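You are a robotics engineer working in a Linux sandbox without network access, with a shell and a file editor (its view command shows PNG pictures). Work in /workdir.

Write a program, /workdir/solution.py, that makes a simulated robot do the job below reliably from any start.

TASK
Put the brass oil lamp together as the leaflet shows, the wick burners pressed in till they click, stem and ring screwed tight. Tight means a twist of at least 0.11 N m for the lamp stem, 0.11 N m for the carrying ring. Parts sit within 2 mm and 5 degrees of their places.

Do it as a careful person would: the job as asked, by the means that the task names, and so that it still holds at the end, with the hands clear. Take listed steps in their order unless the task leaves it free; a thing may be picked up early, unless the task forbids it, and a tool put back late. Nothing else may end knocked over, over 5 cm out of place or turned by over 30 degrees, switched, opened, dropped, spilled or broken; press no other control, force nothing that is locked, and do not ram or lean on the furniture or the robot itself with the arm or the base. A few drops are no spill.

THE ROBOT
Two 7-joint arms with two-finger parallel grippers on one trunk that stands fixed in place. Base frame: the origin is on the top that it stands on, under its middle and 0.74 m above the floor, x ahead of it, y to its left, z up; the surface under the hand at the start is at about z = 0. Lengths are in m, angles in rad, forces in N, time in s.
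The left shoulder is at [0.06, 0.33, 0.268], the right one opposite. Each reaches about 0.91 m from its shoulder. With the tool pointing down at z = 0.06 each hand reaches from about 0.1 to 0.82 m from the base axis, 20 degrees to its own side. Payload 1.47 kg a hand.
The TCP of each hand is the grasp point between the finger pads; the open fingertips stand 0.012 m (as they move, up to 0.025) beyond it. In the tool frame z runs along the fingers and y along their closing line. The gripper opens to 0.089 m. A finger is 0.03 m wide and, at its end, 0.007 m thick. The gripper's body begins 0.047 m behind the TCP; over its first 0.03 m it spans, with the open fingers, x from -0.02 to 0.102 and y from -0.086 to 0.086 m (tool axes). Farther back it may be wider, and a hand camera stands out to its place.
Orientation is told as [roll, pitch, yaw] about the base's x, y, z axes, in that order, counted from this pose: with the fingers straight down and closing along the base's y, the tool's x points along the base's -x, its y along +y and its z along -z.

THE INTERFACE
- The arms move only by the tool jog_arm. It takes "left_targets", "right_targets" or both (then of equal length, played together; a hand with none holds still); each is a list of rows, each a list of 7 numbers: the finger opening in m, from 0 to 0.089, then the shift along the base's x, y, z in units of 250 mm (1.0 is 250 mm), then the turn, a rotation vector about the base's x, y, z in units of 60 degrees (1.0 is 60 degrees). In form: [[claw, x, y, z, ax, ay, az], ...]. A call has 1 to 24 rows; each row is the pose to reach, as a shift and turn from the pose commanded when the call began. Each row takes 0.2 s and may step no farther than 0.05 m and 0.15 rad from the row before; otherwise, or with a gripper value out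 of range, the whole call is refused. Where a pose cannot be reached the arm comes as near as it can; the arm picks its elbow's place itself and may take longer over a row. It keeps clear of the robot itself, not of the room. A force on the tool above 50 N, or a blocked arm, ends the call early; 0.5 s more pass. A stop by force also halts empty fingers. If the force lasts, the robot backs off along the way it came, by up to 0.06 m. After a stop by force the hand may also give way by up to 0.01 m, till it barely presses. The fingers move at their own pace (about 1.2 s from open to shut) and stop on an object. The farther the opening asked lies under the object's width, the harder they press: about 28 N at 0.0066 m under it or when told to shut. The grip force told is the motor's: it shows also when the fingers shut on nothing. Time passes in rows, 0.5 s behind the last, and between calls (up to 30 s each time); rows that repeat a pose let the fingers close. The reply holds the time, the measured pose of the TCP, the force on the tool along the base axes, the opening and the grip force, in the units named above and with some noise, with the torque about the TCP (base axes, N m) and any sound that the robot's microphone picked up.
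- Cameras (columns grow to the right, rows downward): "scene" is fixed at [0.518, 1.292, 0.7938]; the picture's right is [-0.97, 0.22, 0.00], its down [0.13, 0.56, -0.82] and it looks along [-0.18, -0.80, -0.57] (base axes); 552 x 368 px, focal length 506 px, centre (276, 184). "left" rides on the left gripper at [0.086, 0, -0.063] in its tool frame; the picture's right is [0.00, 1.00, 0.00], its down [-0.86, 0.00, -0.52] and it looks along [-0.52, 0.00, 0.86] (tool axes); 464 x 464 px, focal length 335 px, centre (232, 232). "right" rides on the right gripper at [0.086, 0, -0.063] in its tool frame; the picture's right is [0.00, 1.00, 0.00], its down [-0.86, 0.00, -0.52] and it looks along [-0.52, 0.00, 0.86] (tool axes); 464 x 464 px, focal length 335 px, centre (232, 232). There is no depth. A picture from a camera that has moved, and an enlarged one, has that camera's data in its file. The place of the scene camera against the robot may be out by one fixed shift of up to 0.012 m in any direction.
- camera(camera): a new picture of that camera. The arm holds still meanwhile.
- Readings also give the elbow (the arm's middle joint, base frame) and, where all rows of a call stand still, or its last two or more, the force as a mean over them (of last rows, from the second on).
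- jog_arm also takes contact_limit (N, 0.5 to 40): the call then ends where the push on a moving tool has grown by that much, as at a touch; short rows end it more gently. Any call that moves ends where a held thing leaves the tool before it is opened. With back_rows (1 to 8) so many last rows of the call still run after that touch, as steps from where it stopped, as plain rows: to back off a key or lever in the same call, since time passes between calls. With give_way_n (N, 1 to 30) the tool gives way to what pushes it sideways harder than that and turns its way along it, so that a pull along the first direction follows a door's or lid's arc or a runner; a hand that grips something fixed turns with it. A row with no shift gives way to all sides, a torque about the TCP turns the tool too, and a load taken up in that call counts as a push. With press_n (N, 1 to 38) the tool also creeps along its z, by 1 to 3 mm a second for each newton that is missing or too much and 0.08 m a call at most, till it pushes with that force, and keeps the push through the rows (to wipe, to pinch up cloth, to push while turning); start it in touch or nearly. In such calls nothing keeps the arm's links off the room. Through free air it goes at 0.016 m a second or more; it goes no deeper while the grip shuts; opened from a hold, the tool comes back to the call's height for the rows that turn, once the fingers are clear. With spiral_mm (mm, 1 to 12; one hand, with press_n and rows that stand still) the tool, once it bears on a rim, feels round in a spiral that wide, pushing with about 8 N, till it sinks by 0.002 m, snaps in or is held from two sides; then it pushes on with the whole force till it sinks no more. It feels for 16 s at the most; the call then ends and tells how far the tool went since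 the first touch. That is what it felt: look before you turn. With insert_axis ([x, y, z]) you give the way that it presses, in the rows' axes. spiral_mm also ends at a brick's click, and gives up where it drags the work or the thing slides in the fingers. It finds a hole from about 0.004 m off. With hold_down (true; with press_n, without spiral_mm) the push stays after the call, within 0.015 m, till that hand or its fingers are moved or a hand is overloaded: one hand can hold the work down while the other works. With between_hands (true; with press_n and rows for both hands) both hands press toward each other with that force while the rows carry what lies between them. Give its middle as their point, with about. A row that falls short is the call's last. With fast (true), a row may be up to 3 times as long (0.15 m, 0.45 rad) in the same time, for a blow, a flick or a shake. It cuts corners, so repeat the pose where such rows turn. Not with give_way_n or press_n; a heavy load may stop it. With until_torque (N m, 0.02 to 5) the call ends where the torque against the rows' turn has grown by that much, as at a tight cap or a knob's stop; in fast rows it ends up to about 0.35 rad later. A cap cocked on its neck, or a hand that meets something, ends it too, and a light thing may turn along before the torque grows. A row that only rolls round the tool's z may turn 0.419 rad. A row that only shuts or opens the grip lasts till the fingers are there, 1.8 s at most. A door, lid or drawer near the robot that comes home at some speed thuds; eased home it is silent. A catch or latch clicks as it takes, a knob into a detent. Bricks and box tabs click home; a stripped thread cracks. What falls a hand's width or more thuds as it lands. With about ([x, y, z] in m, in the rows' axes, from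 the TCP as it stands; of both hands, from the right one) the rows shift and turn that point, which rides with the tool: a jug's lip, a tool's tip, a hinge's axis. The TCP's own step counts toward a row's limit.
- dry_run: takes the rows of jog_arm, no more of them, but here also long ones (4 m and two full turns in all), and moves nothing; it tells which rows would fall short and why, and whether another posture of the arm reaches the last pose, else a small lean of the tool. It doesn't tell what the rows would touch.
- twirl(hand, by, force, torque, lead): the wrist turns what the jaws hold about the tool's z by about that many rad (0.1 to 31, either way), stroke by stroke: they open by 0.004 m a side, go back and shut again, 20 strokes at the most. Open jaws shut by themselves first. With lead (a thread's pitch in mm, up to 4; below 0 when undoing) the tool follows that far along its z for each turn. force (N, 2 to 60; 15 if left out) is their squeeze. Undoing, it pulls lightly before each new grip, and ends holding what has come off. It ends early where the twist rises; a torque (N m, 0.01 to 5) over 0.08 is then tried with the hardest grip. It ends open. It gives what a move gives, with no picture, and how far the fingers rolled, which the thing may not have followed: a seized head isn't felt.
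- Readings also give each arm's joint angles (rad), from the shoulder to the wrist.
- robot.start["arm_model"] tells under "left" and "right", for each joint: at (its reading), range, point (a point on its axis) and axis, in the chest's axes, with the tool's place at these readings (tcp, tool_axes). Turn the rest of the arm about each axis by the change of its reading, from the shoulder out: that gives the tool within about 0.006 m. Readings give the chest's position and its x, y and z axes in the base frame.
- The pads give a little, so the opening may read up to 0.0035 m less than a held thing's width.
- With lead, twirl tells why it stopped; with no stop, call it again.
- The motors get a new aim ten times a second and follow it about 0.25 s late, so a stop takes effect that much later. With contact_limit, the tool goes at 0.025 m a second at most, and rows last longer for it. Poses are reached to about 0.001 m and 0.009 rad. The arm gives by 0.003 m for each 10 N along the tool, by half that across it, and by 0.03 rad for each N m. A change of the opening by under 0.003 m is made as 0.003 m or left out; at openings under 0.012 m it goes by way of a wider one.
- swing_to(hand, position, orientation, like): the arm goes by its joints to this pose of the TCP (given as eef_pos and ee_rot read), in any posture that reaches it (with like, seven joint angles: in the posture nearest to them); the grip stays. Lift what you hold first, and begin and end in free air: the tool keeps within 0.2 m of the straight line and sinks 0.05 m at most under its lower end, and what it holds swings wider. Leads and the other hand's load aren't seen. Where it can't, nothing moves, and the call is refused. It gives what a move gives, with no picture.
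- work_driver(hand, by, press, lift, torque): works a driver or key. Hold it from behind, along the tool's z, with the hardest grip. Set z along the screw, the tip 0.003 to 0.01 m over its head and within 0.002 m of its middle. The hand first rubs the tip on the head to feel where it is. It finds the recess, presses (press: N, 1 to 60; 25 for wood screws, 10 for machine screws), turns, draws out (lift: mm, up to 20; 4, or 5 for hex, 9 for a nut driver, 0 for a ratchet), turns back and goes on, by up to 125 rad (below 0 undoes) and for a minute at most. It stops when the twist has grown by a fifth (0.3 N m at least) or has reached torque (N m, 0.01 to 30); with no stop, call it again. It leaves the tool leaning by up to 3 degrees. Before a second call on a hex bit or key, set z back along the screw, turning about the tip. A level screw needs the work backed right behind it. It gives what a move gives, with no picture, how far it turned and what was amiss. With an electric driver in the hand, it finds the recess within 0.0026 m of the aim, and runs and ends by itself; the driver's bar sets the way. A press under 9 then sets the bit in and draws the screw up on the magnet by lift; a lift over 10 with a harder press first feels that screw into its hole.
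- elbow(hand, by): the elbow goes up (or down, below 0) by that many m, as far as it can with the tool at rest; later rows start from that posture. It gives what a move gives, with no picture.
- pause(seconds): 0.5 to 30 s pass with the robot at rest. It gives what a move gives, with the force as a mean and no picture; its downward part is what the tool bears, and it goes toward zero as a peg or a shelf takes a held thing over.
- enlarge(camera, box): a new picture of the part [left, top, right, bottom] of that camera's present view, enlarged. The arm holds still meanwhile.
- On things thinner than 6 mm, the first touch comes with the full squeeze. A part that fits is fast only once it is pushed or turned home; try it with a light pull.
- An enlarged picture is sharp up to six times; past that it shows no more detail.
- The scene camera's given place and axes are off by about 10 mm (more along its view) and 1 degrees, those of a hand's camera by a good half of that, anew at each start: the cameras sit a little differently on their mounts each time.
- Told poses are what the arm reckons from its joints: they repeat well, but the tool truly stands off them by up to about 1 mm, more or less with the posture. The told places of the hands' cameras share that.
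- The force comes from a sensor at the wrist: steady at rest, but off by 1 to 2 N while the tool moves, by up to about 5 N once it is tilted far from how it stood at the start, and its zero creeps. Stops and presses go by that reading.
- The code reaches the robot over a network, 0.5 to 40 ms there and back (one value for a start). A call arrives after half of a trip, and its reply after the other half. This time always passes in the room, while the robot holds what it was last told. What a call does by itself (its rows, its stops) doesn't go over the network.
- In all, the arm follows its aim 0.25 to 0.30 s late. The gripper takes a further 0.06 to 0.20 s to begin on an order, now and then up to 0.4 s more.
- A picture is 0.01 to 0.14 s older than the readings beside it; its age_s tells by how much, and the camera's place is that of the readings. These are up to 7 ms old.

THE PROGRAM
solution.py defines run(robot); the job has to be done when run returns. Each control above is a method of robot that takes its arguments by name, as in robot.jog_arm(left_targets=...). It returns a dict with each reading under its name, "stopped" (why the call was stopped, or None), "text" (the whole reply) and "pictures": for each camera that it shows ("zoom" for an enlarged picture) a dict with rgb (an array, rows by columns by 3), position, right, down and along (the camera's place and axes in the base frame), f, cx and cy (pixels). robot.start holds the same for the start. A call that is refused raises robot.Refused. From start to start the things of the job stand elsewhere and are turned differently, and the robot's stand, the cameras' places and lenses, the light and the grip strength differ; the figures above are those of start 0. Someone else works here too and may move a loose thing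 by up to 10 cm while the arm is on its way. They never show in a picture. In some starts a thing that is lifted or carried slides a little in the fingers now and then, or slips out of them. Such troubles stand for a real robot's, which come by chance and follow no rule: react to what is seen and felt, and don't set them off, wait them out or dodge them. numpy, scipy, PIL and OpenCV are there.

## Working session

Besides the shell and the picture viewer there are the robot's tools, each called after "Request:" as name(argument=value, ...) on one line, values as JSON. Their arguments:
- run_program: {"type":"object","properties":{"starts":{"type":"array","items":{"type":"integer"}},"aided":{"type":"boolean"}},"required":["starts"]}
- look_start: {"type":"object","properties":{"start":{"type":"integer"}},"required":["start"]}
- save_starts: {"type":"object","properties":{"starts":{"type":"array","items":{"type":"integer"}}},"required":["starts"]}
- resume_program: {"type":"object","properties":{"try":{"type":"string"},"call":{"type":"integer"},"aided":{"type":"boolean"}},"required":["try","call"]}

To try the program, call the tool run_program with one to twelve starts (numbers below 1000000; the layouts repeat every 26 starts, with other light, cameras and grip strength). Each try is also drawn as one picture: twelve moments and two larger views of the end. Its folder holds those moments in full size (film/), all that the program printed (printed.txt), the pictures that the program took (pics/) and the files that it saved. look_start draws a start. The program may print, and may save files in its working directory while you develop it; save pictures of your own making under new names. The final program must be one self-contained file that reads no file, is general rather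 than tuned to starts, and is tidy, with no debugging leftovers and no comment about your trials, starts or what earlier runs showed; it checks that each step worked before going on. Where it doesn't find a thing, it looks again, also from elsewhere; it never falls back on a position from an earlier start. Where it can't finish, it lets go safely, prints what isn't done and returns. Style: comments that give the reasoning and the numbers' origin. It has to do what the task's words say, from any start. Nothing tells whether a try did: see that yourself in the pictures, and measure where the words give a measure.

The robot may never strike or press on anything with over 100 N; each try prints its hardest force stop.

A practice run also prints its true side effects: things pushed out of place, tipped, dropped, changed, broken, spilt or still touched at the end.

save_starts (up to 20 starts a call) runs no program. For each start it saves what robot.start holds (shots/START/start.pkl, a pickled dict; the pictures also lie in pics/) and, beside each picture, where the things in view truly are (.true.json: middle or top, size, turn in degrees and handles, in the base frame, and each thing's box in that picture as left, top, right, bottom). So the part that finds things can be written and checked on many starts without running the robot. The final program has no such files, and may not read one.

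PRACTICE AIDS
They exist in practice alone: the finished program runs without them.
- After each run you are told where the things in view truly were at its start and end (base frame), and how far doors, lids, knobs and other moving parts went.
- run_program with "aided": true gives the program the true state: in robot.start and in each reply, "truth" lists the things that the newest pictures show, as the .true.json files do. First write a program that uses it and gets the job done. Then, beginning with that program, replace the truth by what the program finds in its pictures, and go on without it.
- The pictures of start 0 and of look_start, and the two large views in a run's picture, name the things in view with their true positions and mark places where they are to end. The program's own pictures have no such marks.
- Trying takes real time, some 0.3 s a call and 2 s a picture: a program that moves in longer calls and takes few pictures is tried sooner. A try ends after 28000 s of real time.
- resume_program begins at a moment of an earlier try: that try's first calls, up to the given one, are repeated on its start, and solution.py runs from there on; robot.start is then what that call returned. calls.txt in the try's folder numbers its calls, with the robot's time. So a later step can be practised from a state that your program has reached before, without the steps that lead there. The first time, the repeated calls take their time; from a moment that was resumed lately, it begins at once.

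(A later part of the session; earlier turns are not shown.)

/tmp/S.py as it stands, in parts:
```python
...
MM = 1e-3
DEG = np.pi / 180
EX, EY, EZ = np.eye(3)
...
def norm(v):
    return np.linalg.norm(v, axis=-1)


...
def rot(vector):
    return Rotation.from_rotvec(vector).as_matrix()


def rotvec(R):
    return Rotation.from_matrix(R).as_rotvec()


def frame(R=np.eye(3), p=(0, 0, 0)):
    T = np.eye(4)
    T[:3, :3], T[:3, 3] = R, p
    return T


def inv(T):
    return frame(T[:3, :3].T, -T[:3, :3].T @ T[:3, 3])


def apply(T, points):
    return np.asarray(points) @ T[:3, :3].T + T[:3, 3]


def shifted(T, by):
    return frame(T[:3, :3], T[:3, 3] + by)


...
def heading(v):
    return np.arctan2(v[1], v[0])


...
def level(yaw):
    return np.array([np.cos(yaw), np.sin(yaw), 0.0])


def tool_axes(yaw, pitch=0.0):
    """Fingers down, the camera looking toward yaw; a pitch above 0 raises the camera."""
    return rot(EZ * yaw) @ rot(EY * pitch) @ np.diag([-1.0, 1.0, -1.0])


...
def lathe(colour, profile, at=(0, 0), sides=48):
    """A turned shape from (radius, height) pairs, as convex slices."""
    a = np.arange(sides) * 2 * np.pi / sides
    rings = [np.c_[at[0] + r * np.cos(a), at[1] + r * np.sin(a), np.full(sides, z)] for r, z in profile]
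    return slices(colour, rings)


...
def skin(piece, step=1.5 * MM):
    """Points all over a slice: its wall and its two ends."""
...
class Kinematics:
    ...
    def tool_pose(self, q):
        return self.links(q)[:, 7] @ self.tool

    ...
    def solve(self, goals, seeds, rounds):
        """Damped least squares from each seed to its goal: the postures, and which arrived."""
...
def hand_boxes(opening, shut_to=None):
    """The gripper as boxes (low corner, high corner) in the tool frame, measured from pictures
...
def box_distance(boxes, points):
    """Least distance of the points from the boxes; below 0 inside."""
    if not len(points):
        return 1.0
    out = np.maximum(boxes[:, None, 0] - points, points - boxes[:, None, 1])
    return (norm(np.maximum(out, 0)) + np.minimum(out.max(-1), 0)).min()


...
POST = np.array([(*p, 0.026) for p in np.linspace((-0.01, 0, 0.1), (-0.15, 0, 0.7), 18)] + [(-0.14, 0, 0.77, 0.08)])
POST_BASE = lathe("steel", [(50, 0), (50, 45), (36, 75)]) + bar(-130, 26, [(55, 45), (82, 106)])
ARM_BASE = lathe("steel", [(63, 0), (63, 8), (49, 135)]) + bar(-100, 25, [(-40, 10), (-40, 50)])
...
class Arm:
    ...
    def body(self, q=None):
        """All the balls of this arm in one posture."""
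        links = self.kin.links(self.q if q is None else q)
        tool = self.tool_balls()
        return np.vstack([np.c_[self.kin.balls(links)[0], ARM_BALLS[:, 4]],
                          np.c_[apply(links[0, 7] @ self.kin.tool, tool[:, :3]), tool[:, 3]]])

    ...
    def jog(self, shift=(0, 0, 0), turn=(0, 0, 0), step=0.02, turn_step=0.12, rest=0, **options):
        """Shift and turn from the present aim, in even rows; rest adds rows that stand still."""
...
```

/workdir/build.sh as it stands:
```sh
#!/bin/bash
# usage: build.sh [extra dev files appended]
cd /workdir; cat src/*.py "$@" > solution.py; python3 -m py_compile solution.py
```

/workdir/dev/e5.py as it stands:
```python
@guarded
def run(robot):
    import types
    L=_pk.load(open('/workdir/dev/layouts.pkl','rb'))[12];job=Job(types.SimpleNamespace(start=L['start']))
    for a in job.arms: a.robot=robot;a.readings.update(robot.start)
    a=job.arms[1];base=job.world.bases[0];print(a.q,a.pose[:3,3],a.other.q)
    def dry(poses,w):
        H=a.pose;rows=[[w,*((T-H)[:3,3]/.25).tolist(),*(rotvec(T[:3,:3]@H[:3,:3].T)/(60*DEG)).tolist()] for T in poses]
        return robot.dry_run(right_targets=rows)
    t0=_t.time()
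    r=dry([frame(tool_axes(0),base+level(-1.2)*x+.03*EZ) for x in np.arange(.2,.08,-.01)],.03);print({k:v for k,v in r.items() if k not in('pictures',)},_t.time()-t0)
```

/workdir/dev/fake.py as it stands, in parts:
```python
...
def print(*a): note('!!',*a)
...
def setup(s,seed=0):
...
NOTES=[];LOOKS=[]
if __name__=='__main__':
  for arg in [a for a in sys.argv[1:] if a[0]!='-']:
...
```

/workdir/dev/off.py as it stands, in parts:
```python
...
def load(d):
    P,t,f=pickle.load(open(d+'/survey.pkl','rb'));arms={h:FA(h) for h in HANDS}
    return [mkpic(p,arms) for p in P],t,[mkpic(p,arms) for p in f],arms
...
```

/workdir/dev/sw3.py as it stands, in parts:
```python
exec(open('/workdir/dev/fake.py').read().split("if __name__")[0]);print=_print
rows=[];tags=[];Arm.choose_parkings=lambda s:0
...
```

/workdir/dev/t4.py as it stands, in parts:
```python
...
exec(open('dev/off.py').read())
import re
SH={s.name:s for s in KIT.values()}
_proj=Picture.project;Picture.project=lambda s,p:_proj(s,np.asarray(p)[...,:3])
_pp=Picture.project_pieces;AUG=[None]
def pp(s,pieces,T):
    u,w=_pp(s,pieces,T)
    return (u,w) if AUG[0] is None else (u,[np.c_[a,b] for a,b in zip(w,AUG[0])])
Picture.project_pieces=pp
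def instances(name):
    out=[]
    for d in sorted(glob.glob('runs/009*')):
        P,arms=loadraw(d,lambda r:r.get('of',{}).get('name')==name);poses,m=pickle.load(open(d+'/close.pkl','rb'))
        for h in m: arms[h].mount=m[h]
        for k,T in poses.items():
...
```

```bash
cd /workdir && python3 - <<'E'
s=open('dev/e5.py').read()
s=s[:s.index("    t0=_t.time()")]+'''    import re
    rng=np.random.default_rng(1);D=[];a.jog((.15,-.05,.08));H=a.pose
    for i in range(420):
        post=i%3==2;ang=rng.uniform(.2,1.9) if post else rng.uniform(-2.0,-.3);w=rng.choice([.02,.06])
        z=rng.choice([.02,.02,.1]);tilt=rng.uniform(0,70)*DEG*(rng.random()>.15);td=ang+rng.normal(0,.8)-(.9 if post else 0)
        R=rot(np.cross(EZ,level(td))*tilt)@tool_axes(heading(-H[:3,0])+rng.uniform(-3,3))
        c=0*EZ if post else base;xs=np.arange(.24,.02,-.012)
        P=[frame(R,c+level(ang)*x+z*EZ) for x in xs];P=[frame(R,H[:3,3])]+P
        try: t=dry(P,float(w))['text']
        except Exception as e: t='EXC '+str(e)
        D.append(dict(post=post,ang=ang,w=w,P=P,text=t,q=a.q,oq=a.other.q))
    _pk.dump(D,open('dry.pkl','wb'))
'''
open('dev/e5.py','w').write(s)
E
./build.sh dev/log.py dev/e5.py
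```

```text
(no output)
```

Request:
resume_program(try="028_start12", call=53)

```text
start 12: the program ran to its end; ended at 110 s after 421 calls; force stops 0; side effects: none; picture: runs/031_start12/film.png
truly, at the start (base frame, m): lamp foot middle [0.426, 0.176, 0.026], turned -25.0 degrees; glazed bead middle [0.443, 0.497, 0.016], turned -46.0 degrees; oil font middle [0.1, -0.108, 0.025], turned -50.0 degrees; font lid middle [0.291, 0.32, 0.015], turned 85.0 degrees; light shield middle [0.249, 0.421, 0.02], turned 109.0 degrees; lamp stem middle [0.562, 0.407, 0.113], turned -135.0 degrees; wick burner middle [0.27, 0.149, 0.007], turned 5.0 degrees; wick burner middle [0.356, 0.016, 0.007], turned 162.0 degrees; carrying ring middle [0.154, 0.086, 0.022], turned 27.0 degrees; leaflet middle [0.553, -0.006, 0.133], turned -135.0 degrees
truly, at the end (base frame, m): lamp foot middle [0.426, 0.176, 0.026], turned -25.0 degrees; glazed bead middle [0.443, 0.497, 0.016], turned -46.0 degrees; oil font middle [0.242, -0.214, 0.025], turned 15.0 degrees; font lid middle [0.291, 0.32, 0.015], turned 85.0 degrees; light shield middle [0.249, 0.421, 0.02], turned 109.0 degrees; lamp stem middle [0.562, 0.407, 0.113], turned -135.0 degrees; wick burner middle [0.27, 0.149, 0.007], turned 5.0 degrees; wick burner middle [0.072, 0.247, 0.007], turned 179.0 degrees; wick burner middle [0.356, 0.016, 0.007], turned 162.0 degrees; carrying ring middle [0.154, 0.086, 0.022], turned 27.0 degrees; leaflet middle [0.553, -0.006, 0.133], turned -135.0 degrees
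[ 0.763  0.529  1.105  2.079 -1.234  0.974 -1.25 ] [0.0286 0.2121 0.1195] [ 1.353 -1.133 -0.583  2.03  -0.609  2.082 -0.642]
```

```bash
cd /workdir && export OMP_NUM_THREADS=1 OPENBLAS_NUM_THREADS=1; cat > /tmp/t.py <<'E'
exec(open('/workdir/dev/fake.py').read().split("if __name__")[0]);print=_print
import re,collections
D=pickle.load(open('runs/031_start12/dry.pkl','rb'));Arm.choose_parkings=lambda s:0
print(collections.Counter(re.sub(r'[\d.]+|, ','',d['text'])[-130:].split('(')[-1][:60] for d in D).most_common(8))
job=setup(12);a=job.arms[1];out=[]
for d in D:
    m=re.search(r"\(row (\d+): the arm would meet the robot's ([a-z ]*); short by ([\d.]+) m and ([\d.]+) rad",d['text']) or re.search(r"\(row (\d+): the arm would meet ([a-z ]*); short by ([\d.]+) m and ([\d.]+) rad",d['text'])
    if not m or int(m[1])<4: continue
    n=int(m[1]);q=d['q'];T0=a.kin.tool_pose(q)[0];P=d['P']
    way=[frame(rot(f*rotvec(P[0][:3,:3]@T0[:3,:3].T))@T0[:3,:3],T0[:3,3]) for f in np.linspace(0,1,15)]+list(np.linspace(P[0],P[1],8))+P[2:n]
    qs=[]
    for T in way: q=a.kin.solve(T,q,10)[0][0];qs.append(q)
    out.append(dict(d,ok=P[n-2],bad=P[n-1],qok=qs[-2],qbad=qs[-1],short=float(m[3]),why=m[2]))
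pickle.dump(out,open('/tmp/lim.pkl','wb'));print(len(out),collections.Counter((o['post'],o['why'],o['short']) for o in out))
for post in (0,1):
    r=[]
    for o in out:
        if o['post']!=post: continue
        a.readings['right_grip_width']=o['w'];B=a.body(o['qbad'])[4:];O=POST if post else a.other.body(o['oq']);G=norm(B[:,None,:3]-O[:,:3])-B[:,3:]-O[:,3];i,j=np.unravel_index(G.argmin(),G.shape)
        fine=box_distance(hand_boxes(o['w']),apply(inv(o['bad']),job.world.stand_points))
        r.append((int(i+4),int(j),round(G.min()*1e3),round(fine*1e3)))
    for k in sorted({x[:2] for x in r}):
        v=np.array([x[2:] for x in r if x[:2]==k])
        if len(v)>2: print(post,k,len(v),np.percentile(v[:,0],[0,50,100]),np.percentile(v[:,1],[0,50,100]))
E
python3 -W ignore /tmp/t.py
```

```text
[("row : the arm would meet the robot's body; short by  m and  ", 241), (' is at the shoulder); short by  m and  rad; no clear posture', 101), ('row : the arm would meet the other arm; short by  m and  rad', 51), ('ort by  m and  rad; no clear posture reaches the last pose f', 10), ('rt by  m and  rad; no clear posture reaches the last pose fr', 7), ('row : the arm is stretched; short by  m and  rad; no clear p', 7), ('every row is in reach', 2), ('hort by  m and  rad; no clear posture reaches the last pose ', 1)]
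204 Counter({(False, 'body', 0.009): 18, (False, 'body', 0.013): 14, (False, 'body', 0.006): 13, (False, 'body', 0.008): 12, (False, 'body', 0.012): 12, (False, 'body', 0.003): 11, (False, 'body', 0.01): 10, (False, 'body', 0.014): 10, (False, 'body', 0.007): 8, (False, 'body', 0.005): 7, (True, 'body', 0.005): 7, (True, 'body', 0.013): 6, (False, 'body', 0.004): 6, (True, 'body', 0.012): 5, (True, 'body', 0.008): 5, (True, 'body', 0.004): 5, (True, 'body', 0.003): 5, (False, 'the other arm', 0.006): 5, (True, 'body', 0.014): 5, (True, 'body', 0.007): 4, (False, 'body', 0.011): 4, (True, 'body', 0.006): 4, (False, 'the other arm', 0.01): 4, (False, 'body', 0.015): 4, (True, 'body', 0.01): 4, (False, 'the other arm', 0.011): 3, (False, 'the other arm', 0.012): 2, (False, 'the other arm', 0.014): 2, (False, 'the other arm', 0.009): 2, (True, 'body', 0.009): 2, (False, 'the other arm', 0.003): 1, (False, 'the other arm', 0.013): 1, (True, 'the other arm', 0.015): 1, (False, 'the other arm', 0.005): 1, (False, 'the other arm', 0.008): 1})
0 (21, 2) 3 [-2. 15. 22.] [-5. 11. 15.]
0 (23, 0) 7 [-3. 17. 26.] [-2. 10. 13.]
0 (25, 0) 8 [39.  50.5 81. ] [-3. 10. 36.]
0 (26, 0) 8 [ 16.   31.5 171. ] [-11.   8.  22.]
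0 (28, 0) 12 [ 5.  44.5 67. ] [-1.  12.5 28. ]
0 (29, 0) 3 [47. 51. 56.] [ 2. 14. 19.]
0 (30, 0) 8 [ 8.  30.5 62. ] [-2. 16. 22.]
0 (30, 2) 3 [-4.  5. 14.] [11. 15. 20.]
0 (32, 0) 19 [18. 35. 50.] [-5. 13. 37.]
0 (33, 0) 7 [-5.  4. 61.] [-4. -2.  7.]
0 (33, 1) 8 [-9. -1.  7.] [ 5. 17. 39.]
0 (34, 0) 44 [-2.  19.5 96. ] [-5.  2. 38.]
0 (34, 1) 15 [-6.  4. 17.] [-3. 30. 54.]
1 (23, 0) 6 [-14.   -1.5  65. ] [-7. -3.  1.]
1 (25, 0) 5 [19. 46. 64.] [-16. -13.  -2.]
1 (25, 1) 3 [ 6. 12. 14.] [-4. -3.  0.]
1 (26, 0) 3 [-13.  -5.  18.] [-13.  -3.  -3.]
1 (28, 0) 3 [ 4. 24. 32.] [-17. -12.  -4.]
1 (29, 0) 6 [24.  28.5 43. ] [-18. -16.  -4.]
1 (34, 0) 12 [-18.   8. 115.] [-16.  -12.5  44. ]
1 (34, 3) 3 [-17. -16. -12.] [-4. -4. -3.]
```

```bash
cd /workdir && export OMP_NUM_THREADS=1 OPENBLAS_NUM_THREADS=1; cat > /tmp/t.py <<'E'
exec(open('/workdir/dev/fake.py').read().split("if __name")[0]);print=_print
O=pickle.load(open('/tmp/lim.pkl','rb'));base=np.array([.06,.33,0])
def pts(p,at=base): return np.vstack([skin(x,3*MM) for _,x in p])+at
models={'cone':pts(ARM_BASE),'flange':pts(lathe('s',[(63,0),(63,8),(46,8),(46,150)])),'cyl63':pts(lathe('s',[(63,0),(63,150)])),'post':pts(POST_BASE,0)}
for n,P in models.items():
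    r=[]
    for o in O:
        if o['post']!=(n=='post') or o['why']!='body': continue
        T=shifted(o['bad'],level(o['ang'])*o['short']);L=apply(inv(T),P);B=hand_boxes(o['w']);d=[box_distance(b[None],L) for b in B];i=int(np.argmin(d))
        r.append((i%4 if i<8 else i,int(T[2,3]>.05),min(d)*1e3))
    print(n)
    for k in sorted({x[:2] for x in r}):
        v=np.array([x[2] for x in r if x[:2]==k])
        if len(v)>2: print('  ',k,len(v),np.percentile(v,[0,25,50,75,100]).round().astype(int),end=';')
    print()
for o in O:
    if not o['post'] and o['bad'][2,3]<.05:
        T=shifted(o['bad'],level(o['ang'])*o['short']);r=norm((T[:3,3]-base)[:2])
        if r<.112: out=level(o['ang']);print(f"r{r*1e3:.0f} w{o['w']} ang{o['ang']:.1f} tilt{np.arccos(-T[2,2])/DEG:.0f}",out@T[:3,:3],end=' | ')
E
python3 -W ignore /tmp/t.py
```

```text
cone
   (0, 0) 20 [ -3   4  12  21 135];   (0, 1) 18 [-1 16 18 21 32];   (3, 0) 38 [ 3 16 22 32 49];   (3, 1) 8 [15 21 25 29 40];   (9, 0) 4 [ 8 18 21 21 21];   (10, 0) 6 [ 5  7  8 10 11];   (11, 0) 32 [ 2  5 10 14 24];
flange
   (0, 0) 27 [ -3   8  19  24 135];   (0, 1) 15 [ 6 22 23 26 34];   (1, 0) 4 [-4 17 34 46 52];   (3, 0) 24 [13 26 35 48 59];   (3, 1) 9 [16 25 32 33 37];   (9, 0) 8 [15 23 28 29 46];   (10, 0) 6 [12 13 14 15 18];   (11, 0) 32 [ 5 12 17 24 33];
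cyl63
   (0, 0) 15 [ -3   0   9  13 133];   (0, 1) 16 [-3  5  7  9 17];   (3, 0) 34 [-2 10 18 30 44];   (3, 1) 9 [ 0  8 15 16 21];   (9, 0) 9 [-1  6 10 12 29];   (10, 0) 6 [-3 -3 -2 -1  1];   (11, 0) 36 [-7 -3  0  7 17];
post
   (0, 0) 3 [-3 -3 -3 -2 -1];   (0, 1) 10 [-3 -3 -1  2 13];   (1, 1) 6 [-4 -4 -4 -4  8];   (3, 0) 10 [-14 -13  -9  -4  10];   (8, 0) 6 [-16 -15 -15 -13  -4];   (11, 0) 5 [-14 -12 -12  -6  -4];
r78 w0.06 ang-1.0 tilt67 [-0.38  0.13 -0.92] | r109 w0.02 ang-1.0 tilt19 [ 1.   -0.03 -0.09] | r106 w0.02 ang-1.1 tilt38 [-0.76 -0.31 -0.57] | r105 w0.06 ang-0.8 tilt44 [-0.68  0.57 -0.46] | r111 w0.02 ang-1.4 tilt32 [ 0.83 -0.55 -0.07] | r81 w0.02 ang-1.0 tilt69 [ 0.31 -0.19 -0.93] | r103 w0.02 ang-0.6 tilt58 [-0.4   0.39 -0.83] | r69 w0.02 ang-1.1 tilt66 [ 0.45 -0.36 -0.82] | r97 w0.02 ang-1.0 tilt62 [-0.56  0.22 -0.8 ] | r99 w0.02 ang-1.5 tilt41 [-0.65 -0.54 -0.53] | r108 w0.02 ang-1.1 tilt10 [ 0.96 -0.25 -0.12] | r97 w0.06 ang-1.3 tilt33 [-0.72  0.43 -0.55] | r102 w0.06 ang-1.0 tilt37 [-0.83 -0.04 -0.55] | r111 w0.02 ang-1.2 tilt28 [-0.65  0.67 -0.36] | r111 w0.06 ang-0.8 tilt36 [ 0.63 -0.54 -0.56] | r84 w0.06 ang-1.2 tilt24 [ 0.88 -0.3  -0.38] | r100 w0.06 ang-1.0 tilt36 [-0.84 -0.15 -0.52] | r87 w0.02 ang-1.4 tilt64 [-0.67  0.08 -0.73] | r100 w0.06 ang-0.6 tilt66 [-0.39 -0.13 -0.91] | r106 w0.02 ang-1.3 tilt39 [-0.65  0.56 -0.52] | r109 w0.02 ang-0.6 tilt40 [-0.88 -0.28 -0.39] | r109 w0.06 ang-1.4 tilt37 [-0.58  0.56 -0.6 ] | 
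```

```bash
cd /workdir && export OMP_NUM_THREADS=1 OPENBLAS_NUM_THREADS=1; cat > /tmp/t.py <<'E'
exec(open('/workdir/dev/fake.py').read().split("if __name")[0]);print=_print
O=pickle.load(open('/tmp/lim.pkl','rb'));base=np.array([.06,.33,0])
P=np.vstack([skin(x,3*MM) for _,x in lathe('s',[(46,0),(46,150)])])+base
for w in (None,.043,.089):
    r=[]
    for o in O:
        if o['post'] or o['why']!='body': continue
        T=shifted(o['bad'],level(o['ang'])*o['short']);L=apply(inv(T),P);B=hand_boxes(w or o['w']);d=[box_distance(b[None],L) for b in B];i=int(np.argmin(d))
        r.append((i%4 if i<8 else i,int(o['w']>.05),min(d)*1e3))
    print(w)
    for k in sorted({x[:2] for x in r}):
        v=np.array([x[2] for x in r if x[:2]==k])
        if len(v)>2: print('  ',k,len(v),np.percentile(v,[0,25,50,75,100]).round().astype(int),end=';')
    print()
E
python3 -W ignore /tmp/t.py
```

```text
None
   (0, 0) 13 [-3 13 24 30 37];   (0, 1) 18 [  8  22  23  28 150];   (3, 0) 24 [26 33 39 49 61];   (3, 1) 19 [13 21 25 28 35];   (9, 0) 6 [15 26 28 30 46];   (9, 1) 3 [15 19 23 26 29];   (10, 0) 3 [12 13 14 14 14];   (10, 1) 3 [12 14 16 17 18];   (11, 0) 18 [ 7 13 19 27 34];   (11, 1) 19 [ 5 10 15 20 29];
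0.043
   (0, 0) 14 [-3 15 22 26 36];   (0, 1) 18 [  4  22  26  29 149];   (3, 0) 26 [21 26 31 40 55];   (3, 1) 17 [18 27 32 34 41];   (9, 0) 4 [15 23 26 27 28];   (9, 1) 5 [15 21 21 23 29];   (10, 0) 3 [12 13 14 14 14];   (10, 1) 3 [12 14 16 17 18];   (11, 0) 18 [ 7 13 19 27 34];   (11, 1) 19 [ 5 10 15 20 29];
0.089
   (0, 0) 18 [ 5 19 23 25 38];   (0, 1) 19 [ 17  21  26  31 155];   (1, 0) 3 [25 29 34 39 44];   (3, 0) 24 [12 19 22 28 36];   (3, 1) 16 [11 17 24 27 36];   (9, 1) 3 [15 19 23 26 29];   (10, 0) 3 [12 13 14 14 14];   (10, 1) 4 [12 15 16 16 18];   (11, 0) 17 [ 7 12 17 26 34];   (11, 1) 19 [ 5 10 15 20 29];
```

```bash
cd /workdir && wc -l src/*.py dev/*.py
```

```text
   122 src/10_geometry.py
   128 src/20_parts.py
   194 src/30_arm.py
    69 src/40_world.py
   324 src/50_motion.py
   325 src/60_picture.py
   228 src/70_finding.py
   109 src/75_looking.py
   181 src/80_grips.py
   190 src/85_scout.py
   447 src/90_job.py
    17 dev/arm_overlay.py
    36 dev/carve.py
    20 dev/cmp.py
    18 dev/e1.py
    34 dev/e2.py
    22 dev/e3.py
    47 dev/e4.py
    21 dev/e5.py
    19 dev/e6.py
     7 dev/e7.py
    14 dev/e8.py
    10 dev/ed.py
     9 dev/expbase.py
    99 dev/fake.py
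     9 dev/full.py
    96 dev/log.py
    19 dev/mklayouts.py
    29 dev/off.py
    12 dev/refit.py
     9 dev/showfit.py
    29 dev/sw.py
    19 dev/sw2.py
    18 dev/sw3.py
    19 dev/t1.py
    22 dev/t2.py
    41 dev/t3.py
    24 dev/t3plot.py
    60 dev/t4.py
    26 dev/t5.py
    18 dev/t6.py
    30 dev/t7.py
    18 dev/undef.py
    34 dev/why.py
  3222 total
```

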